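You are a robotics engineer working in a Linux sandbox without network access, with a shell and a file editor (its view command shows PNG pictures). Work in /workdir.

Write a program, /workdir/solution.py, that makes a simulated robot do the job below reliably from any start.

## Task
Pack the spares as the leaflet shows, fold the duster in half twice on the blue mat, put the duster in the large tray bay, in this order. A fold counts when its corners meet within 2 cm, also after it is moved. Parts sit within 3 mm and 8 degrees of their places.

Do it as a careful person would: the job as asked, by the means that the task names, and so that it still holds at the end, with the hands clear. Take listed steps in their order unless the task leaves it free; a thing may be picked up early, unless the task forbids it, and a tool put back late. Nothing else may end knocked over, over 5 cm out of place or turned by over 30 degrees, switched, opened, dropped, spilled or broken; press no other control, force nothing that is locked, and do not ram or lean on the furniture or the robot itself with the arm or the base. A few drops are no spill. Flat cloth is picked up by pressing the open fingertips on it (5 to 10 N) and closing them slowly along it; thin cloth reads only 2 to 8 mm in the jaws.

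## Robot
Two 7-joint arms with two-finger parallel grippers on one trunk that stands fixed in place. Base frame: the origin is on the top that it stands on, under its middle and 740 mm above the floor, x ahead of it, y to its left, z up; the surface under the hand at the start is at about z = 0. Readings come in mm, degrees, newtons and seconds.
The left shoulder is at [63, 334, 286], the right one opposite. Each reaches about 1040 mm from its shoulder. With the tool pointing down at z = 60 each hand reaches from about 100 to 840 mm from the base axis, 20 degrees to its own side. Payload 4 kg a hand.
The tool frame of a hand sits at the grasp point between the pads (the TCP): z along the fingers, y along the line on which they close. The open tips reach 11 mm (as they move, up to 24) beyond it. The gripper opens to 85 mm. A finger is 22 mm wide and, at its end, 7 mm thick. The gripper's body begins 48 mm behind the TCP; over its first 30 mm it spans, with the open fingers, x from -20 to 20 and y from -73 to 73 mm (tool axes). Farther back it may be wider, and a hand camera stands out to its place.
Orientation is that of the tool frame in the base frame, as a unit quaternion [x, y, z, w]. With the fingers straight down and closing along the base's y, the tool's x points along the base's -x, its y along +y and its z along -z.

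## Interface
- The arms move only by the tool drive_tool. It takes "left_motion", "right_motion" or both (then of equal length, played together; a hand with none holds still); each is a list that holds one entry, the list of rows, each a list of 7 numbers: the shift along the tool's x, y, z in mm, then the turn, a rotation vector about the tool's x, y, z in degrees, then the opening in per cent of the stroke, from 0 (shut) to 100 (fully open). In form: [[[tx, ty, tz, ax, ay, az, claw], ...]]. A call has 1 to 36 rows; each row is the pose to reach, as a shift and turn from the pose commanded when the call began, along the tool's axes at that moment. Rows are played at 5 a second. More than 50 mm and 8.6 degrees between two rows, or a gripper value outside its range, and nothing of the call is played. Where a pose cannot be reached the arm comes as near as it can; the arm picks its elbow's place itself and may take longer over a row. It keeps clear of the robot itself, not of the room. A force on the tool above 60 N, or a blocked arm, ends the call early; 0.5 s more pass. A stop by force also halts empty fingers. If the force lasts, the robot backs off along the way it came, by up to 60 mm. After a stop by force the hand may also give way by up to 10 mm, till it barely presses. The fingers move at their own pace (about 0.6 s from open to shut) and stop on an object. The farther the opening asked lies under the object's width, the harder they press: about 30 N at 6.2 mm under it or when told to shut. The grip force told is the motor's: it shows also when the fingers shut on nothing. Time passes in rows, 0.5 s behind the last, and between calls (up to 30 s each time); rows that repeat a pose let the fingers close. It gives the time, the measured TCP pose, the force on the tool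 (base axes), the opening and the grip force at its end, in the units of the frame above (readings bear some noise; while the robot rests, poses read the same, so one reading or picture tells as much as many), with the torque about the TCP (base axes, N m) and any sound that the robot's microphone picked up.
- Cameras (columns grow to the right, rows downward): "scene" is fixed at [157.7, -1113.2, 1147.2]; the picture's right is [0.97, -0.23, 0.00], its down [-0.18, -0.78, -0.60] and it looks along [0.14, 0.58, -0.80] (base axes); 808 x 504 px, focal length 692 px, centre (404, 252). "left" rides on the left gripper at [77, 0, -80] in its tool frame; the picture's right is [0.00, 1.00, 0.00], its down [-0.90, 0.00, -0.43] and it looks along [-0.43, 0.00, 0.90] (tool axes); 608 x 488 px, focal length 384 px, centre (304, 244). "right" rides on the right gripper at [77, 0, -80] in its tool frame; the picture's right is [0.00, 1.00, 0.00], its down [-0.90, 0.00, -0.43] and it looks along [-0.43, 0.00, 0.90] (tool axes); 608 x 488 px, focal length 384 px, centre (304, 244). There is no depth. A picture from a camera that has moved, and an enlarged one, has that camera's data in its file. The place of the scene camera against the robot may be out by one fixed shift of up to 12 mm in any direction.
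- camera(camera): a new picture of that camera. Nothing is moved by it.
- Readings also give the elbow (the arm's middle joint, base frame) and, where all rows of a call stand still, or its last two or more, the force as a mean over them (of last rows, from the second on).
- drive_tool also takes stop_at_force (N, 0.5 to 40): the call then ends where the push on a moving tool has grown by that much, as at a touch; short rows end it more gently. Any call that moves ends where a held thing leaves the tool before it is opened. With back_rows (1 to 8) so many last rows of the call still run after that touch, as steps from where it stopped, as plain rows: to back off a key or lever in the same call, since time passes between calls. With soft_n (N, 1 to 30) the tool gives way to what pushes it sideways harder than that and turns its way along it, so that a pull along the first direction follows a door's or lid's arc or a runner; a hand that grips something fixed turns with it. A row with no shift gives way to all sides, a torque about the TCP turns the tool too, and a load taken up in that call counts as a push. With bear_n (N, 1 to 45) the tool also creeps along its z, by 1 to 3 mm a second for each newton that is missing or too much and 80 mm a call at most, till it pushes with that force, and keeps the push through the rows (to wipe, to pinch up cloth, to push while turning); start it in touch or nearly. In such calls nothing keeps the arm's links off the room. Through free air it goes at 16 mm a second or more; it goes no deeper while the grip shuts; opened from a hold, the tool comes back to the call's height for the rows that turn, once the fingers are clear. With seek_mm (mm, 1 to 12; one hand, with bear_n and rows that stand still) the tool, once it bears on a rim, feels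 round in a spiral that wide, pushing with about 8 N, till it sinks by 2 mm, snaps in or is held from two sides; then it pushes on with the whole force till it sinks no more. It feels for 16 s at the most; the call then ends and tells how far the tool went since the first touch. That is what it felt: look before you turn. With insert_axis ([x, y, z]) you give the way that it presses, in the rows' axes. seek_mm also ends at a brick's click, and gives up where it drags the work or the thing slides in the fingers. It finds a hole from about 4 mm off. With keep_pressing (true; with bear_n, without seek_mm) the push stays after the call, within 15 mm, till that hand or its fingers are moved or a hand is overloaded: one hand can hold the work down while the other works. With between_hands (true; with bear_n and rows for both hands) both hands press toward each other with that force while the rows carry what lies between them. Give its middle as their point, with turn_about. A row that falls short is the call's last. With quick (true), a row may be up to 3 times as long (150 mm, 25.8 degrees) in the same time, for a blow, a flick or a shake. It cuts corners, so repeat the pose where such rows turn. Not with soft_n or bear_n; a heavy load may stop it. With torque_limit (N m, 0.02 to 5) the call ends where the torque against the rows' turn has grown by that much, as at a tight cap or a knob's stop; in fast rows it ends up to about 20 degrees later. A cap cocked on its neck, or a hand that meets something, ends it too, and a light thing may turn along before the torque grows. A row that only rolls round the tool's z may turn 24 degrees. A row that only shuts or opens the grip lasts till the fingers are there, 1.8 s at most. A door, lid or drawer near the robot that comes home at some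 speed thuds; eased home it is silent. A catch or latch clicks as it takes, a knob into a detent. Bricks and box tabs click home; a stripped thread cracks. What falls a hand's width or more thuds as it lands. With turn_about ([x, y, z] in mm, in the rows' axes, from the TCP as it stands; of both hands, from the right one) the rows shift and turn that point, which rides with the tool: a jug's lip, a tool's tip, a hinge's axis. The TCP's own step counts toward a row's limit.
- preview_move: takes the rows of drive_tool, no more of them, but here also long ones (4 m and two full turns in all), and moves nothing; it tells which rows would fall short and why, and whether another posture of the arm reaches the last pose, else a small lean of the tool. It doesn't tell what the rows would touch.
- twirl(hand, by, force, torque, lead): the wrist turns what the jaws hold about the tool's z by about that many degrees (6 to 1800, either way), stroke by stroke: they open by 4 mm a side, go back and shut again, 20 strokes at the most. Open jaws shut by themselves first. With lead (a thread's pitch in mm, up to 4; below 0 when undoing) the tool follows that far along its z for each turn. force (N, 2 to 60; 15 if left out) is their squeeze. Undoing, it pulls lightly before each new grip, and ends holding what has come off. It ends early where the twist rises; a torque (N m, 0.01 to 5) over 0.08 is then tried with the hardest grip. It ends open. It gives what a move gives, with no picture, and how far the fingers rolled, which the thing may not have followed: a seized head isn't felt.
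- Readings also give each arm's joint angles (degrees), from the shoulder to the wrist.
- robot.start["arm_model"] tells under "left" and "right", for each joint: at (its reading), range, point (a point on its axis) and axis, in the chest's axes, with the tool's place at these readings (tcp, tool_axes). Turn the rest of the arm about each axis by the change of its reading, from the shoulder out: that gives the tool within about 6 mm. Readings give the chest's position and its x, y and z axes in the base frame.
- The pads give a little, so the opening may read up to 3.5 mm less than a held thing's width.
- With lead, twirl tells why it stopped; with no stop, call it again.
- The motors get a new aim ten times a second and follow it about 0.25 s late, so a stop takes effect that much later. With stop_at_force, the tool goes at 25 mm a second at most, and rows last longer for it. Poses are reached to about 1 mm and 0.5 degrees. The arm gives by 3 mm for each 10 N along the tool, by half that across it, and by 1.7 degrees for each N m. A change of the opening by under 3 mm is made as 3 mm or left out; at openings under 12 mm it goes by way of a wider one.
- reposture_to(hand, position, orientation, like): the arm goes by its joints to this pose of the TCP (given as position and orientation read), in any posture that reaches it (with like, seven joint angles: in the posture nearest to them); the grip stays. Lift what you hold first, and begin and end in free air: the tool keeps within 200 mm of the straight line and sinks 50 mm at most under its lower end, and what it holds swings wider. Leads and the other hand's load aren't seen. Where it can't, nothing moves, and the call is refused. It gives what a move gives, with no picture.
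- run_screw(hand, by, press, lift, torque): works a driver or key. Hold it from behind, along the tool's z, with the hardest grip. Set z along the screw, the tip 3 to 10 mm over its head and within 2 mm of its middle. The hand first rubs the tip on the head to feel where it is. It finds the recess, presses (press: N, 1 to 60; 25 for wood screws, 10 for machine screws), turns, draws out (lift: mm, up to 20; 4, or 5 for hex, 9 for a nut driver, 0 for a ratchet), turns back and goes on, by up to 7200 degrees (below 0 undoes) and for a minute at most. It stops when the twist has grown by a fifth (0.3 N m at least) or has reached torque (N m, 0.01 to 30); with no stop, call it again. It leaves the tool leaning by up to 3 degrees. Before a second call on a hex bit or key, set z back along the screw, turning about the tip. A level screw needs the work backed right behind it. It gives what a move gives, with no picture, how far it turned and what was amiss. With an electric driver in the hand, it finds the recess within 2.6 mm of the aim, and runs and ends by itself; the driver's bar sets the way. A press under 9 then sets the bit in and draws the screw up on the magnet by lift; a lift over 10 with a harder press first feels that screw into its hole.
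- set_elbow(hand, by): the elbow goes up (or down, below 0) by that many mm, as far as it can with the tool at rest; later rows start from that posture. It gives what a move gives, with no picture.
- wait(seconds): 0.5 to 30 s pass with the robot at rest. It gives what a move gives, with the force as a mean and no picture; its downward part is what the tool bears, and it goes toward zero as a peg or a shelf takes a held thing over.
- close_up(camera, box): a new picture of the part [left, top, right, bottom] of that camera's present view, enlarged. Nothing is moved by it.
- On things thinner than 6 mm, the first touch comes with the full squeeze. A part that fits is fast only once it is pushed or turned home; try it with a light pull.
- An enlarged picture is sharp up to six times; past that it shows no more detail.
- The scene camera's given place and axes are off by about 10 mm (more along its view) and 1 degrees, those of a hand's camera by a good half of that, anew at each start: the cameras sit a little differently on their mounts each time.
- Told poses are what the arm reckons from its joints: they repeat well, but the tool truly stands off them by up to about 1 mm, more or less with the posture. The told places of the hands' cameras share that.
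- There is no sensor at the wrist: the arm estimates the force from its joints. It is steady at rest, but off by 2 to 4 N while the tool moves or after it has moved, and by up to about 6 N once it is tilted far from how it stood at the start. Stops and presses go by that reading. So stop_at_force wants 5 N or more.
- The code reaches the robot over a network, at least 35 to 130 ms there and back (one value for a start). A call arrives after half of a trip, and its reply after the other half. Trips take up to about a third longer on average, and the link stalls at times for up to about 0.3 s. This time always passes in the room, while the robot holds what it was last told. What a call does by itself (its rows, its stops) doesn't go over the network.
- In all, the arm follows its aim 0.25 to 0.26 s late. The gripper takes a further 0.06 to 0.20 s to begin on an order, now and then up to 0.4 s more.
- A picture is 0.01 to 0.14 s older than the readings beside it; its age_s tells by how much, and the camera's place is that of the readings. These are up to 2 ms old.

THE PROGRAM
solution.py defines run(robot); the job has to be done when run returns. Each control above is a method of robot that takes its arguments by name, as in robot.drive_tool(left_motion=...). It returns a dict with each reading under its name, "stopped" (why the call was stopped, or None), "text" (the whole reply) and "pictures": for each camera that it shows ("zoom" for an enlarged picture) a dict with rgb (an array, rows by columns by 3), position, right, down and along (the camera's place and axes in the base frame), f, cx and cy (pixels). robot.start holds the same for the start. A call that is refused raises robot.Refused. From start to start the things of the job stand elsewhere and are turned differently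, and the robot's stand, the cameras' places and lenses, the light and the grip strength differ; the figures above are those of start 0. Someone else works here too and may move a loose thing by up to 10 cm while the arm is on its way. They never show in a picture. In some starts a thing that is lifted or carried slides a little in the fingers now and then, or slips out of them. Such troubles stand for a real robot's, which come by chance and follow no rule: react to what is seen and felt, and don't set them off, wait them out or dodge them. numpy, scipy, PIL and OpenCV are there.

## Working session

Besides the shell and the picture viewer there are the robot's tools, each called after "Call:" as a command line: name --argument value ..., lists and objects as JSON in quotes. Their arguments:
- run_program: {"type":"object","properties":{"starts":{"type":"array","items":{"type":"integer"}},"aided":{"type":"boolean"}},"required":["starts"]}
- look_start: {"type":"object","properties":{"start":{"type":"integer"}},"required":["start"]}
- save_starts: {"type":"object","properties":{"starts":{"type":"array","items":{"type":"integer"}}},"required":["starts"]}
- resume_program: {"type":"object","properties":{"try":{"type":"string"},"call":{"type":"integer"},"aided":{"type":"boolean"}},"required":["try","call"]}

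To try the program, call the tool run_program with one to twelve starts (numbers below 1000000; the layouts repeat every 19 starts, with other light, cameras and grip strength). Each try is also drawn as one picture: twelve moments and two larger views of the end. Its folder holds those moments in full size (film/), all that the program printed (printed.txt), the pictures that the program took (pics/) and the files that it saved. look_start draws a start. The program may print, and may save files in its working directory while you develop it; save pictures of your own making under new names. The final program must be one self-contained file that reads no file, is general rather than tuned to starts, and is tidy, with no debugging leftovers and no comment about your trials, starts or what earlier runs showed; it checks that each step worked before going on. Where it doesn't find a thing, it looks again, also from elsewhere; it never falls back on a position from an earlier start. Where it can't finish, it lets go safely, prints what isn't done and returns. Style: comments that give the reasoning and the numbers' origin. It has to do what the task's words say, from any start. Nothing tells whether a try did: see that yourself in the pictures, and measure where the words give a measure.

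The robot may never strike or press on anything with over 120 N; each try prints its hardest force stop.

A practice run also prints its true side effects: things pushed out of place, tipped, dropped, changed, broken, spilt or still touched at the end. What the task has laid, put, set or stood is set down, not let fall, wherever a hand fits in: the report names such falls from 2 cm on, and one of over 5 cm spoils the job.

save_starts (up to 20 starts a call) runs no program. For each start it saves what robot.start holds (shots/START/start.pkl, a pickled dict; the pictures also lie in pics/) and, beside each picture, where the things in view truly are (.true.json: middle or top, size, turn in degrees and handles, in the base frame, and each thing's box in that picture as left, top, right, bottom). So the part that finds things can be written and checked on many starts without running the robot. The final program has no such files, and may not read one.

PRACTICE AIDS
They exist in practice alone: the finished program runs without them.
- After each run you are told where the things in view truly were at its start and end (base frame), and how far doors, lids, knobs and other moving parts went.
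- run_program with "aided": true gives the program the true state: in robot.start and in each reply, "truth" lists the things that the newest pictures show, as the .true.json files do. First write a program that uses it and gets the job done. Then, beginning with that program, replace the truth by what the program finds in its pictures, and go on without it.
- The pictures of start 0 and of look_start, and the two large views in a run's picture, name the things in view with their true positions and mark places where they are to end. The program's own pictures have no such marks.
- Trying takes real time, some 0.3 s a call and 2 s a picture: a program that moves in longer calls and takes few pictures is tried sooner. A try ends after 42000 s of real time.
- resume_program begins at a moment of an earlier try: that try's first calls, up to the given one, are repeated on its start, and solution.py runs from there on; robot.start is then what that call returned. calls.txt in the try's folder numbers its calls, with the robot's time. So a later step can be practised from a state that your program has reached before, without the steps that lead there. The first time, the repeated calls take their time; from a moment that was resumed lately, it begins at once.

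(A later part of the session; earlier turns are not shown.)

```bash
cd /workdir && head -c 29000 dev/src/g_fold.py
```

```text
# --------------------------------------------------------------------------- the duster

CLOTH_TOP = MAT_TOP + 2.0
# Mat coordinates that leave room for both hands between the trunk, the right arm's foot, the leaflet and the tray.
RIGHT_HEM, NEAR_HEM, FAR_HEM = 160.0, -65.0, 205.0
LAYER = 0.85    # thickness of the cloth under a pressing finger
PINCH = 45.0    # opening from which flat cloth is gathered
INSET = 18.0    # from a corner to the middle of the fingers that hold it
OTHER = {"left": "right", "right": "left"}
ABREAST, WIDEST = 195.0, 285.0   # least and greatest distance of the hands side by side


class Folder:
    """Spreads the duster, folds it and lays it in the bay."""

    def __init__(self, bench):
        self.bench, self.arms, self.mat = bench, bench.arms, bench.mat
        self.yaw = self.mat.yaw + 180   # jaws across the line between the hands, cameras toward the tray
        self.sure = []                  # places known to be the cloth's own corners
        self.used = []                  # places where it was last held
        self.drawn = None               # the way that it was last drawn over the mat
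        self.eared = 0                  # how often it has lain open but for a corner that would not roll out

    # ---- looking

    def view_of(self, hand, place, height):
        """The outline from right above `place`. The camera is tipped so that it shows above the fingers."""
        pose = Pose.looking(at_height(place, 0) - self.mat.u * height * np.tan(np.radians(13)),
                            height / np.cos(np.radians(13)), self.yaw, 13)
        return Outline(self.bench.look(hand, pose), CLOTH_TOP)

    def survey(self, place=None):
        """The whole outline, wherever the duster has got to."""
        mat = self.mat
        place = mat(0, 70) if place is None else place
        self.bench.park("right")
        for hand, place in (("left", place), ("left", mat(-120, 120)), ("right", mat(300, 0)), ("left", mat(20, 250))):
            if hand == "right":
                self.bench.park("left")
            outline = self.view_of(hand, place, 540)
            if outline.area and not outline.whole and np.hypot(*(outline.middle - place)[:2]) > 40:
                outline = self.view_of(hand, outline.middle, 560)
            if outline.area:
                return outline
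            self.bench.park(hand)
        raise Trouble("the duster was not found")

    # ---- taking hold

    def reach(self, hand, tips, yaw, gap=0.0, way=None):
        """The pose with the fingertips at `tips`, leaning toward `way` as much as the arm needs. By
        default that is along the fingers' width, so that both of them touch."""
        if way is None:
            way = heading(yaw) * np.sign(heading(yaw) @ (SHOULDER[hand] - tips))
        pose = Pose.of_tips(tips, yaw, 0 * UP, gap)
        for _ in range(3):
            pose = Pose.of_tips(tips, yaw, Pose(pose.place, yaw).eased(hand, way).lean, gap)
        return pose

    def strain(self, hand, grip):
        """How awkward a grip is, from 0 on; infinite if the hand would be too near the tray's walls or the leaflet."""
        (u, v), in_tray = self.mat.local(grip.place), self.bench.tray.local(grip.place)
        lean = np.linalg.norm(grip.lean)
        clear = u < 188 and v < (220 if u > -20 else 300) or hand == "right" and np.all(abs(in_tray - BAY_CENTRE) < (72, 58))
        if not clear or lean > 36 or np.hypot(*grip.place[:2]) < 80:
            return np.inf
        return lean / 100 + max(abs(grip.yaw - 110) - 60, 0) / 200

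    def corner_grip(self, hand, outline, corner, toward):
        """Jaws across the hem that runs from this corner toward the other hand, the outer finger off the cloth."""
        hem = unit(sum(corner.edges)) if corner.angle < 60 else max(corner.edges, key=lambda edge: edge @ toward)
        hem = hem if hem @ toward > 0.7 else toward
        frame = Frame(corner.place, bearing(hem))
        along, across = frame.local(outline.points).T
        under = across[(abs(along - INSET) < 8) & (abs(across) < 45)]
        side = np.sign(frame.v @ (outline.middle - corner.place))
        # 6 mm inside the hem; a tip that is narrower than the jaws is taken by its middle.
        if len(under) == 0:
            offset = 0.0
        elif np.ptp(under) > 6 and (abs(along - INSET)[abs(across) < 45] < 2).sum() > 5 and np.ptp(under) < 34:
            offset = (under.max() + under.min()) / 2
        else:
            offset = side * (np.percentile(side * under, 15) + 6)
        yaw = bearing(hem if hand == "left" else -hem) + 180
        return self.reach(hand, frame(INSET, offset, CLOTH_TOP), 135 + wrap(yaw - 135), PINCH)

    def holding(self, *hands):
        return all(self.arms.width(hand) > 1.0 for hand in hands)   # empty jaws read 0

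    def pinch(self, grips):
        """Press the open fingertips on the cloth and shut them slowly."""
        arms = self.arms
        if not arms.go(**{hand: grip.shifted(85 * UP) for hand, grip in grips.items()}):
            return False
        arms.go(15.0, **{hand: grip.shifted(18 * UP) for hand, grip in grips.items()})
        for hand in grips:
            for _ in range(2):
                if arms.force(hand)[2] < 3.5:
                    arms.touch(hand, arms.aim[hand].place[2] - grips[hand].place[2] + 9)
        for _ in range(3):   # cloth that slides from under a finger ends the call, as if it had been dropped
            wide = max(arms.width(hand) for hand in grips)
            if wide < 13 or arms.play({hand: [arms.aim[hand].but(gap=gap) for gap in closing(wide)] for hand in grips}, bear_n=7):
                break
        log("  pinched", *[(h[0], round(arms.measured(h).place[2]), arms.width(h)) for h in grips])
        return self.holding(*grips)

    def let_go(self, *hands, gap=36.0):
        self.arms.jaws(3, **{hand: gap for hand in hands})
        self.arms.lift(130, *hands, step=15.0)

    def ready(self):
        """Poses from which the hands can get to any grips side by side."""
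        return {"left": Pose(self.mat(-80, 100, 220), self.yaw), "right": Pose(self.mat(160, 100, 220), self.yaw)}

    def abreast(self, us, path):
        """Poses that take the fingertips of the hands, each at its u, along a path of (v, z)."""
        return {hand: [self.reach(hand, self.mat(u, v, z), self.yaw, way=-self.mat.v) for v, z in path] for hand, u in us.items()}

    def track(self, us, path, step=20.0):
        return self.arms.go(step, -self.mat.v, **self.abreast(us, path))

    def raising(self, grips, us, z):
        """Poses from two grips up to the height z over the mat's middle. The hands swing round each
        other, since on straight lines they could come too close."""
        starts = {hand: grip.shifted(60 * UP).but(gap=0.0) for hand, grip in grips.items()}
        ends = self.abreast(us, [(100, z)])
        rows = {hand: [starts[hand]] for hand in HANDS}
        for t in (0.25, 0.5, 0.75, 1.0):
            left, right = (starts[hand].toward(ends[hand][0], t) for hand in HANDS)
            line = right.place - left.place
            apart = unit(line) * max(us["right"] - us["left"] - np.linalg.norm(line), 0) / 2
            rows["left"].append(left.shifted(-apart).eased("left"))
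            rows["right"].append(right.shifted(apart).eased("right"))
        return rows

    @staticmethod
    def stations(grips, beyond):
        """The hands' u that keep their distance, with `beyond` mm of cloth outside the right one."""
        span = min(np.hypot(*(grips["right"].place - grips["left"].place)[:2]), WIDEST)
        return {"left": RIGHT_HEM - beyond - span, "right": RIGHT_HEM - beyond}

    # ---- spreading

    def rate(self, corner):
        def among(places):
            return any(np.hypot(*(corner.place - p)[:2]) < 35 for p in places)
        return corner.clean + 0.2 * (corner.angle < 100) + 0.4 * among(self.sure) - 0.3 * among(self.used)

    def best_pair(self, outline):
        """The two places most likely to be the ends of one hem, and the grips for them; None if there are none."""
        plans = []
        for left, right in outline.pairs():
            span = np.linalg.norm(right.place - left.place)
            toward = unit(right.place - left.place)
            # The arms can cross only a little. Two doubled corners would just keep the folds between them.
            if span > ABREAST + 2 * INSET and toward[1] < 0.5 and max(left.clean, right.clean) > 0.55:
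                grips = {"left": self.corner_grip("left", outline, left, toward),
                         "right": self.corner_grip("right", outline, right, -toward)}
                merit = self.rate(left) + self.rate(right) - sum(self.strain(*g) for g in grips.items())
                merit += (span < DUSTER + 15) * (0.3 + 0.5 * outline.straight(left.place, right.place))
                plans.append((merit, (left, right), grips))
        for merit, pair, grips in sorted((p for p in plans if p[0] > -np.inf), key=lambda plan: -plan[0])[:8]:
            up = self.raising(grips, self.stations(grips, INSET + pair[1].short), 290)
            if self.arms.can({hand: [self.ready()[hand], grip.shifted(85 * UP), grip] + up[hand] for hand, grip in grips.items()}):
                log(" pair", merit, *[c.clean for c in pair], *[c.short for c in pair], *[self.mat.local(g.place) for g in grips.values()],
                    *[round(g.yaw) for g in grips.values()], np.linalg.norm(grips["right"].lean))
                return pair, grips
            log(" cannot", merit, *[self.mat.local(g.place) for g in grips.values()])
        return None

    def lay_out(self, beyond, onward, stretch):
        """Hang the duster from both hands and lay it out toward the far (1) or near (-1) side of the mat."""
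        mat, arms = self.mat, self.arms
        us = self.stations(arms.aim, beyond)
        arms.go(25.0, **self.raising(arms.aim, us, 290))
        if not self.holding(*HANDS):
            return self.go_on_singly()
        room = us["left"] - (us["right"] - WIDEST)
        if stretch and room > 15:
            # A stop at 5 N comes some 15 mm after the cloth is taut, as the arms give.
            arms.go(5.0, left=arms.aim["left"].shifted(-room * mat.u), stop_at_force=5)
            us["left"] = min(us["left"], mat.local(arms.aim["left"].place)[0] + 15)
            log("  taut", us["right"] - us["left"], arms.now["stopped"] and "stop", arms.force("left") @ mat.u)
        first, last = (NEAR_HEM - 20, FAR_HEM - 15) if onward > 0 else (FAR_HEM, NEAR_HEM + 15)
        # Some 245 mm hang below the fingers. The hem must slide as it lands, or it may tuck under; for that
        # the hands have to be about 50 mm ahead by the time that 15 mm are down.
        landing = [(first + 55 * onward, 232), (first + 100 * onward, 195), (last - 70 * onward, 70), (last, 12)]
        for path, step in (([(first, 290), (first, 258)], 25.0), (landing, 15.0)):
            if not self.holding(*HANDS) or not self.track(us, path, step):
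                return self.go_on_singly()
        log("  held", arms.width("left"), arms.width("right"))
        self.let_go(*HANDS)
        self.used = [mat(us["left"] - INSET, last + 15 * onward), mat(RIGHT_HEM, last + 15 * onward)]
        self.drawn = onward * mat.v

    def go_on_singly(self):
        """One of two hands has lost the duster: the other still has to lay it down."""
        hand = max(HANDS, key=self.arms.width)
        log("  singly", hand, self.arms.width(hand))
        self.let_go(OTHER[hand])
        self.bench.park(OTHER[hand])
        if self.holding(hand):
            self.trail(hand)
        self.let_go(hand)

    def hang_out(self, outline, pair, grips):
        left, right = (corner.place for corner in pair)
        # It leaves the jaws cleanly only if it trails on the side where it lay when they took it. That matters
        # when these are surely its corners; if not, it is laid outward, where its next ones are best reached.
        beyond = np.cross(right - left, outline.middle - left)[2] > 0
        onward = -1 if beyond and min(self.rate(c) for c in pair) > P["natural"] else 1
        if self.eared % 3 == 2:   # that corner must be tucked under: turn the duster over, so that it comes on top
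            onward = 1 if beyond else -1
        self.arms.go(**self.ready())
        self.sure, self.used = [], [left, right]
        if self.pinch(grips):
            self.lay_out(INSET + pair[1].short, onward, stretch=not outline.straight(left, right))
        else:
            self.let_go(*HANDS)

    def drag_out(self, outline):
        """Begin afresh: hang the duster from one hand, by its top layer."""
        plans = []
        for corner in outline.corners():
            inward = unit(sum(corner.edges))
            for hand in HANDS:
                for depth in (40, 70):
                    grip = self.reach(hand, corner.place + depth * inward, 135 + wrap(bearing(inward) - 45, 180), PINCH)
                    plans.append((self.rate(corner) - self.strain(hand, grip) - (hand == "right") - depth / 30, hand, grip, corner))
        for merit, hand, grip, corner in sorted(plans, key=lambda plan: -plan[0]):
            self.bench.park(OTHER[hand])
            if merit > -np.inf and self.arms.can({hand: [grip.shifted(85 * UP), grip]}):
                log(" drag", hand, self.mat.local(grip.place), grip.yaw)
                self.sure, self.used = [], [corner.place]
                if not (self.pinch({hand: grip}) and self.trail(hand)):
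                    self.let_go(hand)
                return
        raise Trouble("the duster lies where it can't be picked up")

    def trail(self, hand):
        """Draw the hanging duster out along the mat. What trails farthest is a corner. Hung from that
        as well, it shows the next corners. True if it has been let go."""
        mat, arms = self.mat, self.arms
        start, end = (mat(130, 60, 365), mat(-140, 180, 40)) if hand == "left" else (mat(-90, 130, 400), mat(150, 110, 40))
        arms.lift(250 if hand == "left" else 400, hand, step=25.0)
        for place, step in ((start, 25.0), (end, 20.0)):
            if self.holding(hand):
                arms.go(step, **{hand: Pose(place, self.yaw)})
        self.used, self.drawn = [], unit(at_height(end - start, 0))
        if hand == "right" or not self.holding(hand):
            return False
        outline = self.view_tail()
        tail = min(outline.corners() if outline.area else [], key=lambda c: c.place @ self.drawn, default=None)
        if tail is None:
            return False
        grip = self.corner_grip("right", outline, tail, unit(at_height(end - tail.place, 0)))
        log(" tail", mat.local(grip.place), grip.yaw, np.linalg.norm(grip.lean))
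        if np.hypot(*(grip.place - end)[:2]) < ABREAST - 20 or self.strain("right", grip) == np.inf or not arms.can(
                {"right": [grip.shifted(85 * UP), grip]}):
            return False
        if not self.pinch({"right": grip}):
            self.let_go("right")
            return False
        self.lay_out(INSET, 1, stretch=True)
        self.sure = self.used[1:]
        return True

    def view_tail(self):
        return Outline(self.bench.look("right", Pose.looking(self.mat(20, 100), 420, self.yaw, 20)), CLOTH_TOP)

    def lies_flat(self, outline, limit):
        """Its corners, if it lies open and none of them is short by `limit`."""
        quad = outline.quad(self.mat.yaw)
        short, bulge = outline.misfit(quad)
        log(" flat?", outline.area / DUSTER ** 2, lengths(quad), short, bulge, outline.flat.sum() / outline.area)
        square = np.all(abs(lengths(quad) - DUSTER) < 13) and outline.area > 0.9 * DUSTER ** 2
        return quad if outline.whole and square and max(*short, bulge) < limit else None

    def allowance(self):
        """A dog-ear makes a corner 13 mm short or more. The smallest is put up with if nothing gets it out."""
        return 12 if self.eared < 4 else 19

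    def straighten(self, outline):
        """Of a duster that lies open but for its corners: roll those out and pat them flat."""
        if (quad := self.lies_flat(outline, 50)) is None:
            return outline
        curled = np.flatnonzero(outline.misfit(quad)[0] > 11)
        for k in curled:
            outward = unit(quad[k] - quad[k ^ 2])
            any(self.smooth(hand, [quad[k] - 92 * outward], outward, 1, 3.0 if self.eared else 5.0) for hand in HANDS)
        if len(curled) and (quad := self.lies_flat(outline := self.survey(quad.mean(axis=0)), self.allowance() + 1)) is None:
            self.eared += 1
            return outline
        self.dress(quad, 1, 0, 3, 2, 1)
        return self.survey(quad.mean(axis=0))

    def part_tails(self, outline):
        """Doubled over, it trails two corners, one on the other, just where a finger has to press. Draw the
        upper one back; or, if that turns out to be the longer one, farther out. Gives the new outline."""
        tail = outline.farthest(-self.drawn)
        inward = unit(at_height(outline.middle - tail, 0))
        self.draw(tail + 68 * inward, 45 * inward, 2)
        outline = self.survey()
        if ((shorter := outline.farthest(-self.drawn)) - tail) @ inward > 12:
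            self.draw(shorter + 35 * inward, -75 * inward, 2)
            outline = self.survey()
        return outline

    def spread(self):
        """Lay the duster out again and again, each time by its best corners, until it lies flat. Gives its corners."""
        best, stale, self.eared, self.sure, self.used, self.drawn = 0.0, 0, 0, [], [], None
        for _ in range(ROUNDS):
            outline = self.straighten(self.survey())
            if (quad := self.lies_flat(outline, self.allowance())) is not None:
                return quad
            open_part = outline.area / DUSTER ** 2
            if self.drawn is not None:   # what trails farthest lies farthest from the hands, and of a square that is a corner
                outline = self.part_tails(outline) if 0.33 < open_part < 0.6 else outline
                self.sure, self.drawn = self.sure + [outline.farthest(-self.drawn)], None
            best, stale = (open_part, 0) if open_part > min(best + 0.08, 0.8) else (best, stale + 1)
            if stale < 2 and (plan := self.best_pair(outline)) is not None:
                self.hang_out(outline, *plan)
            else:
                self.drag_out(outline)
                best, stale = 0.0, 0
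        raise Trouble("the duster could not be spread flat")

    # ---- smoothing

    def pressing(self, hand, place, yaw, layers, *heights, floor=MAT_TOP):
        """Poses of the shut fingers at these heights over where they would press that many layers flat."""
        lean = np.linalg.norm(self.reach(hand, at_height(place, floor), yaw, way=-self.mat.v).lean)
        touch = floor + LAYER * layers + 7 * np.sin(np.radians(lean))   # leaning, they touch with an edge
        return [self.reach(hand, at_height(place, touch + z), yaw, way=-self.mat.v) for z in heights]

    def pat(self, hand, yaw, spots, layers, floor=MAT_TOP):
        """Press the shut fingers on each spot with about 10 N, which takes the creases of a grip out. They
        come straight down: the cloth clings to them, so that any stroke would pleat it. False if out of reach."""
        # The last rows are short so as not to strike; 3 mm is what the arm gives at 10 N.
        rows = [pose for spot in spots for pose in self.pressing(hand, spot, yaw, layers, 22, 8, 2, -3, -3, 22, floor=floor)]
        over = rows[0].shifted(50 * UP)
        if not self.arms.can({hand: [over] + rows[3::6]}):
            return False
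        self.arms.go(**{hand: over})
        self.arms.go(30.0, -self.mat.v, **{hand: rows})
        self.arms.lift(110, hand)
        return True

    def smooth(self, hand, pins, way, layers, above=5.0):
        """Hold the cloth down at each pin with one finger and spread the other along `way`, just `above` it. That
        rolls out a hem that lies curled back. The hand leans so that only the first finger presses. False if out of reach."""
        arms, yaw = self.arms, 150 + wrap(bearing(way) - 60, 180)

        def pose(pin, gap):
            lean = np.arcsin(above / (gap + 7))
            tips = at_height(pin, MAT_TOP + LAYER * layers) + (gap / 2 + 7) * (np.cos(lean) * way + np.sin(lean) * UP)
            return Pose.of_tips(tips, yaw, np.degrees(lean) * way, gap)
        self.bench.park(OTHER[hand])
        for pin in pins:
            rows = [pose(pin, gap) for gap in (16, *np.arange(16, STROKE + 1, 4.6))]
            if self.strain(hand, rows[-1]) == np.inf or not arms.can({hand: [rows[0].shifted(45 * UP), rows[0], rows[-1]]}):
                log("  no smooth", hand)
                return False
            arms.go(**{hand: rows[0].shifted(45 * UP)})
            arms.go(8.0, **{hand: [rows[0].shifted(z * UP) for z in (8, 2, -2)]})
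            arms.play({hand: [row.shifted(-2 * UP) for row in rows] + [rows[-1].shifted(z * UP) for z in (8, 45)]})
        arms.lift(110, hand)
        log("  smoothed", snap=1)
        return True

    def dress(self, quad, layers, *corners):
        """Pat these corners of the quad flat, from the inside out."""
        for k in corners:
            along, across = (unit(quad[j] - quad[k]) for j in (k ^ 1, 3 - k))
            spots = [quad[k] + u * along + v * across for v in (33, 19, 5) for u in (29, 9)]
            for hand, other, yaw in (("left", "right", self.yaw), ("left", "right", self.yaw + 180), ("right", "left", self.yaw)):
                self.bench.park(other)
                if self.pat(hand, yaw % 330, spots, layers):
                    break
                log("  no pat", k, hand, yaw)

    def corner(self, hand, quad, k, floor=0.0):
        """A close look at the far right (0) or far left (1) corner of a stack: where the top layer's corner
        is, and the one that shows farthest from it."""
        frame = Frame(quad[k], bearing(quad[0] - quad[1]) + 90 * k)
        view = self.bench.look(hand, Pose.looking(frame(-50, -20, floor) if k else frame(-38, -38, floor), 230, self.yaw + 45 + 45 * k, 19))
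        top, other = (frame(*p) for p in layers_at(view, frame))
        log("  corner", k, self.mat.local(top), self.mat.local(other), snap=view)
        return top, other

    def draw(self, start, way, layers):
        """Move the top layer by one finger. The others stay, as the mat holds better than cloth on cloth."""
        rows = (self.pressing("left", start, self.yaw, layers, 60, 8, 2, -1, -1)
                + self.pressing("left", start + way, self.yaw, layers, -1, -1, 22))
        self.bench.park("right")
        if self.strain("left", rows[3]) < np.inf and self.arms.can({"left": rows[::3]}):
            self.arms.go(left=rows[0])
            self.arms.go(8.0, -self.mat.v, left=rows[1:])
            self.arms.lift(110, "left")

    # ---- folding

    def fold_once(self, quad):
        """Lift it by its midline, so that both halves hang equally long, and lay them toward the near side."""
        left, right = (quad[1] + quad[2]) / 2, (quad[0] + quad[3]) / 2
        along = unit(right - left)
        yaw, off = 135 + wrap(bearing(along) + 45), P["bias"] * np.cross(UP, along)
        grips = {"left": self.reach("left", left + 35 * along + off, yaw, PINCH), "right": self.reach("right", right - 35 * along + off, yaw, PINCH)}
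        self.arms.go(**self.ready())
        if self.pinch(grips):
            us = self.stations(self.arms.aim, 28)
            self.arms.go(15.0, **self.raising(self.arms.aim, us, 166))
            self.track(us, [(205, 166)])
            self.track(us, [(200, 126), (162, 104), (120, 68), (75, 28), (35, 12)], 12.0)
            log("  held", self.arms.width("left"), self.arms.width("right"))
        self.let_go(*HANDS, gap=34.0)

    def shove(self, hand, hem, inward, yaw, layers, depth, drift=0.0):
        """Take all layers at an edge. A pinch would gather only the top one. Here one finger stands on the cloth,
        `depth` from the edge, and the other on the mat, and that one shoves the edge up to the first. The hand
        rolls as it shuts, so that both stay down on their two levels. Meanwhile the first finger takes the top
        layer inward by `drift`. Gives the depth of the hold; 0, with the hand clear, if a layer was missed."""
        arms, step = self.arms, LAYER * layers
        level, force, beyond = SHOVES[layers]

        def poses(depth, wide, drift):
            return [Pose.of_tips(at_height(hem, MAT_TOP + step / 2) + (depth + drift * (1 - gap / wide) - max(gap, 8) / 2) * inward,
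                                 135 + wrap(yaw - 135), np.degrees(step / (max(gap, level) + 7)) * inward, gap) for gap in closing(wide)]
        rows = poses(depth, depth + beyond, drift)
        self.bench.park(OTHER[hand])
        if not arms.can({hand: [rows[0].shifted(60 * UP), rows[0], rows[-1]]}):
            log("  no shove")
            return 0
        arms.go(**{hand: rows[0].shifted(60 * UP)})
        arms.go(15.0, **{hand: rows[0].shifted(14 * UP)})
        arms.touch(hand, 23)
        sunk, depth = (arms.aim[hand].place - rows[0].place)[2] * UP, depth + drift
        for more in (9, 7, 0):
            arms.play({hand: [pose.shifted(sunk) for pose in rows]}, bear_n=force)
            arms.go(3.0, **{hand: [arms.aim[hand].but(gap=0.0).shifted(4 * UP)] * 3})
            log("  shoved", depth, sunk[2], arms.width(hand), snap=1)
            # Jaws that stay wider than the doubled layers are propped open by a kink and grip only that.
            # A little more cloth between them tips it over.
            if arms.width(hand) < 2 * step + 2.2 or not more:
                break
            depth += more
            rows = poses(depth, more + 14, 0.0)
            arms.go(3.0, **{hand: [rows[0].shifted(sunk + 4 * UP), rows[0].shifted(sunk)]})
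        if arms.width(hand) > 1.35 * step:
            return depth
        self.let_go(hand)
        return 0

    def fold_twice(self, outline, quad, shift):
        """Turn the right end over onto the left one like a page. The top layer lies `shift` to the right of the
        bottom one. False if it wasn't got hold of."""
        arms = self.arms
        start, end = (0.66 * far + 0.34 * near for far, near in ((quad[0], quad[3]), (quad[1], quad[2])))
        along, across = unit(end - start), unit(quad[1] - quad[2])
        start = outline.edge(start, along)
        # The outer layer's way round the fold is 11 mm longer. That is shared out between both ends if the top
        # layer lies 5 mm to the left; and shutting jaws draw it 6 mm to the right.
        if not (depth := self.shove("left", start, along, bearing(along) + 90, 2, P["depth"], np.clip(shift + P["drift"], 0, 16))):
            return False
        held, hinge = arms.aim["left"].but(gap=0.0), at_height((start + end) / 2, 0)
        radius = (end - start) @ along / 2 - depth + 8
        # The fingers lean over with the page, so that the hem flops outward when they open.
        arms.go(12.0, left=[held.shifted(3 * along + 11 * UP)] + [
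            Pose.of_tips(hinge - radius * np.cos(np.pi * t) * along + (8 + 10 * t + 70 * np.sin(np.pi * t)) * UP,
                         held.yaw, -40 * t * along, 0.0) for t in np.linspace(0, 1, 9)[1:]])
        log("  held", arms.width("left"), snap=1)
        arms.jaws(2, left=24.0)
        out = arms.aim["left"].but(lean=-20 * along)
        arms.go(6.0, left=[out.shifted(50 * along + 2 * UP), out.shifted(55 * along + 60 * UP)])
        log("  turned", snap=1)
        self.smooth("left", [quad[1] - 88 * along - v * across for v in (55, 16, 105)], along, 4)
        self.pat("left", held.yaw, [quad[1] - u * along - v * across for u in (20, 4) for v in (67, 47, 27, 7)], 4)
        return True

    def knead(self, corner, along, across):
        """The grip leaves the top hem standing up. Arch it the other way between the pressed fingers, and back."""
        arms, yaw = self.arms, 150 + wrap(bearing(along) - 60, 180)

        def pose(gap, z):
            return Pose.of_tips(at_height(corner, MAT_TOP + 4 * LAYER + z) - 11 * across + (62 - gap / 2) * along, yaw, 0 * UP, gap)
        gaps = [54, *range(54, 16, -4), 16]
        arms.go(left=pose(54, 60))
        arms.go(8.0, left=[pose(54, z) for z in (16, 6, 1, -2)])
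        arms.play({"left": [pose(gap, -2) for gap in gaps + gaps[::-1]] + [pose(54, 6), pose(54, 40)]})
        arms.lift(110, "left")

    def match_corners(self, quad, goal):
        """Draw the turned half until its corner lies on `goal`."""
        along, across = unit(quad[0] - quad[1]), unit(quad[1] - quad[2])
        for _ in range(3):
            top = self.corner("left", quad, 1)[0]
            if not 6 < np.linalg.norm((goal - top)[:2]) < 45:
                break
            self.draw(top + 22 * along - 16 * across, at_height(goal - top, 0), 4)
        if P["knead"]:
            self.knead(top, along, across
```

```bash
cd /workdir && tail -c +29001 dev/src/g_fold.py
```

```text
)

    def measure(self, hand, place, height, length):
        """Outline and corners of the folded duster; no corners unless it is half its width by this length."""
        self.bench.park(OTHER[hand])
        outline = self.view_of(hand, place, height)
        if not outline.area:
            return outline, None
        quad = outline.quad(self.mat.yaw)
        log(" measure", lengths(quad), *outline.misfit(quad), outline.whole, snap=1)
        return outline, quad if np.all(abs(lengths(quad) - (length, DUSTER / 2 + 3) * 2) < 18) else None

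    def apart(self, hand, place):
        """How far the corners of the twice folded duster are from meeting, as far as they show."""
        quad = self.measure(hand, place, 330, DUSTER / 2 + 3)[1]
        if quad is None:
            return np.inf
        top, other = self.corner(hand, quad, 1)
        log(" APART", hand, np.linalg.norm(top - other), np.linalg.norm((top - quad[1])[:2]), snap=1)
        return np.linalg.norm(top - other)

    def fold(self):
        """Spread it and fold it twice. Gives how far its corners are from meeting."""
        self.fold_once(self.spread())
        middle = self.mat(30, 85)
        if (quad := self.measure("left", middle, 500, DUSTER)[1]) is None:
            return np.inf
        self.dress(quad, 2, 0, 1)
        (right, right_under), (left, left_under) = (self.corner("left", quad, k) for k in (0, 1))
        along = unit(quad[0] - quad[1])
        shift = (right - right_under + left - left_under) @ along   # the bottom layer shows at one end only
        log(" shift", shift)
        if max(np.linalg.norm(right - right_under), np.linalg.norm(left - left_under)) > 18:
            return np.inf
        for _ in range(3):
            outline, quad = self.measure("left", middle, 500, DUSTER)
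            if quad is None:
                break
            if self.fold_twice(outline, quad, shift):
                self.match_corners(quad, left - shift * along)
                return self.apart("left", (quad[1] + quad[2]) / 2 + DUSTER / 4 * along)
        return np.inf

    # ---- putting away

    def stow(self):
        """Take it by the second fold and draw it over the mat and the tray's rim into the bay. It never
        hangs free, for then its layers would slide apart. False if it wasn't got hold of."""
        arms, tray = self.arms, self.bench.tray
        for depth in (26, 33, 40):
            outline, quad = self.measure("left", self.mat(-30, 85), 330, DUSTER / 2 + 3)
            if quad is None:
                return False
            ahead = unit(quad[0] + quad[3] - quad[1] - quad[2])
            edge = outline.edge((quad[0] + quad[3]) / 2, -ahead)
            if depth := self.shove("right", edge, -ahead, bearing(ahead) + 90, 4, depth):
                break
        else:
            return False

        def pose(place, z, way, lean=25):   # the fingers point back to the cloth that trails from them
            return Pose.of_tips(at_height(place, z), 135 + wrap(bearing(way) - 45), -lean * way, 0.0)
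        start, gate = edge - (depth - 4) * ahead, tray(-150, -45)
        way = unit(at_height(gate - start - 25 * ahead, 0))
        arms.go(10.0, right=[pose(start + 3 * ahead, 14, ahead, 15), pose(start + 25 * ahead, 24, unit(ahead + way))])
        arms.go(15.0, right=[pose(start + 25 * ahead + 50 * way, 24, way), pose(gate - 30 * way, 30, way), pose(gate, 46, unit(way + tray.u))])
        log("  gate", arms.width("right"), snap=1)
        # 22 mm over the rim, which keeps the drooping ends of the fold clear of it.
        arms.go(12.0, right=[pose(tray(u, v), z, tray.u, lean) for u, v, z, lean in
                             ((-100, -60, 46, 25), (-40, -64, 38, 25), (20, -64, 24, 25), (78, -64, 14, 20))])
        log("  in", arms.width("right"), snap=1)
        arms.jaws(3, right=24.0)
        arms.go(10.0, right=arms.aim["right"].shifted(8 * tray.u + 10 * UP))
        arms.lift(120, "right")
        return True

    def in_bay(self):
        """Whether all of it lies within the bay's walls."""
        tray = self.bench.tray
        outline = self.view_of("right", tray(*BAY_CENTRE), 330)
        return outline.area > 0 and np.all(abs(tray.local(outline.points) - BAY_CENTRE) < BAY_HALF)


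def closing(wide):
    """Openings for a slow pinch. Under 12 mm each step would go by way of a wider one, so the last stretch is one step."""
    return [wide, wide, wide, *np.arange(wide - 4, 12.5, -4), 0, 0, 0]


ROUNDS = 14
LIMITS = (16, 25)
SHOVES = {2: (45, 12, 8), 4: (14, 8, 12)}
P = dict(bias=0, natural=0.6, depth=54, drift=10, knead=True)
```

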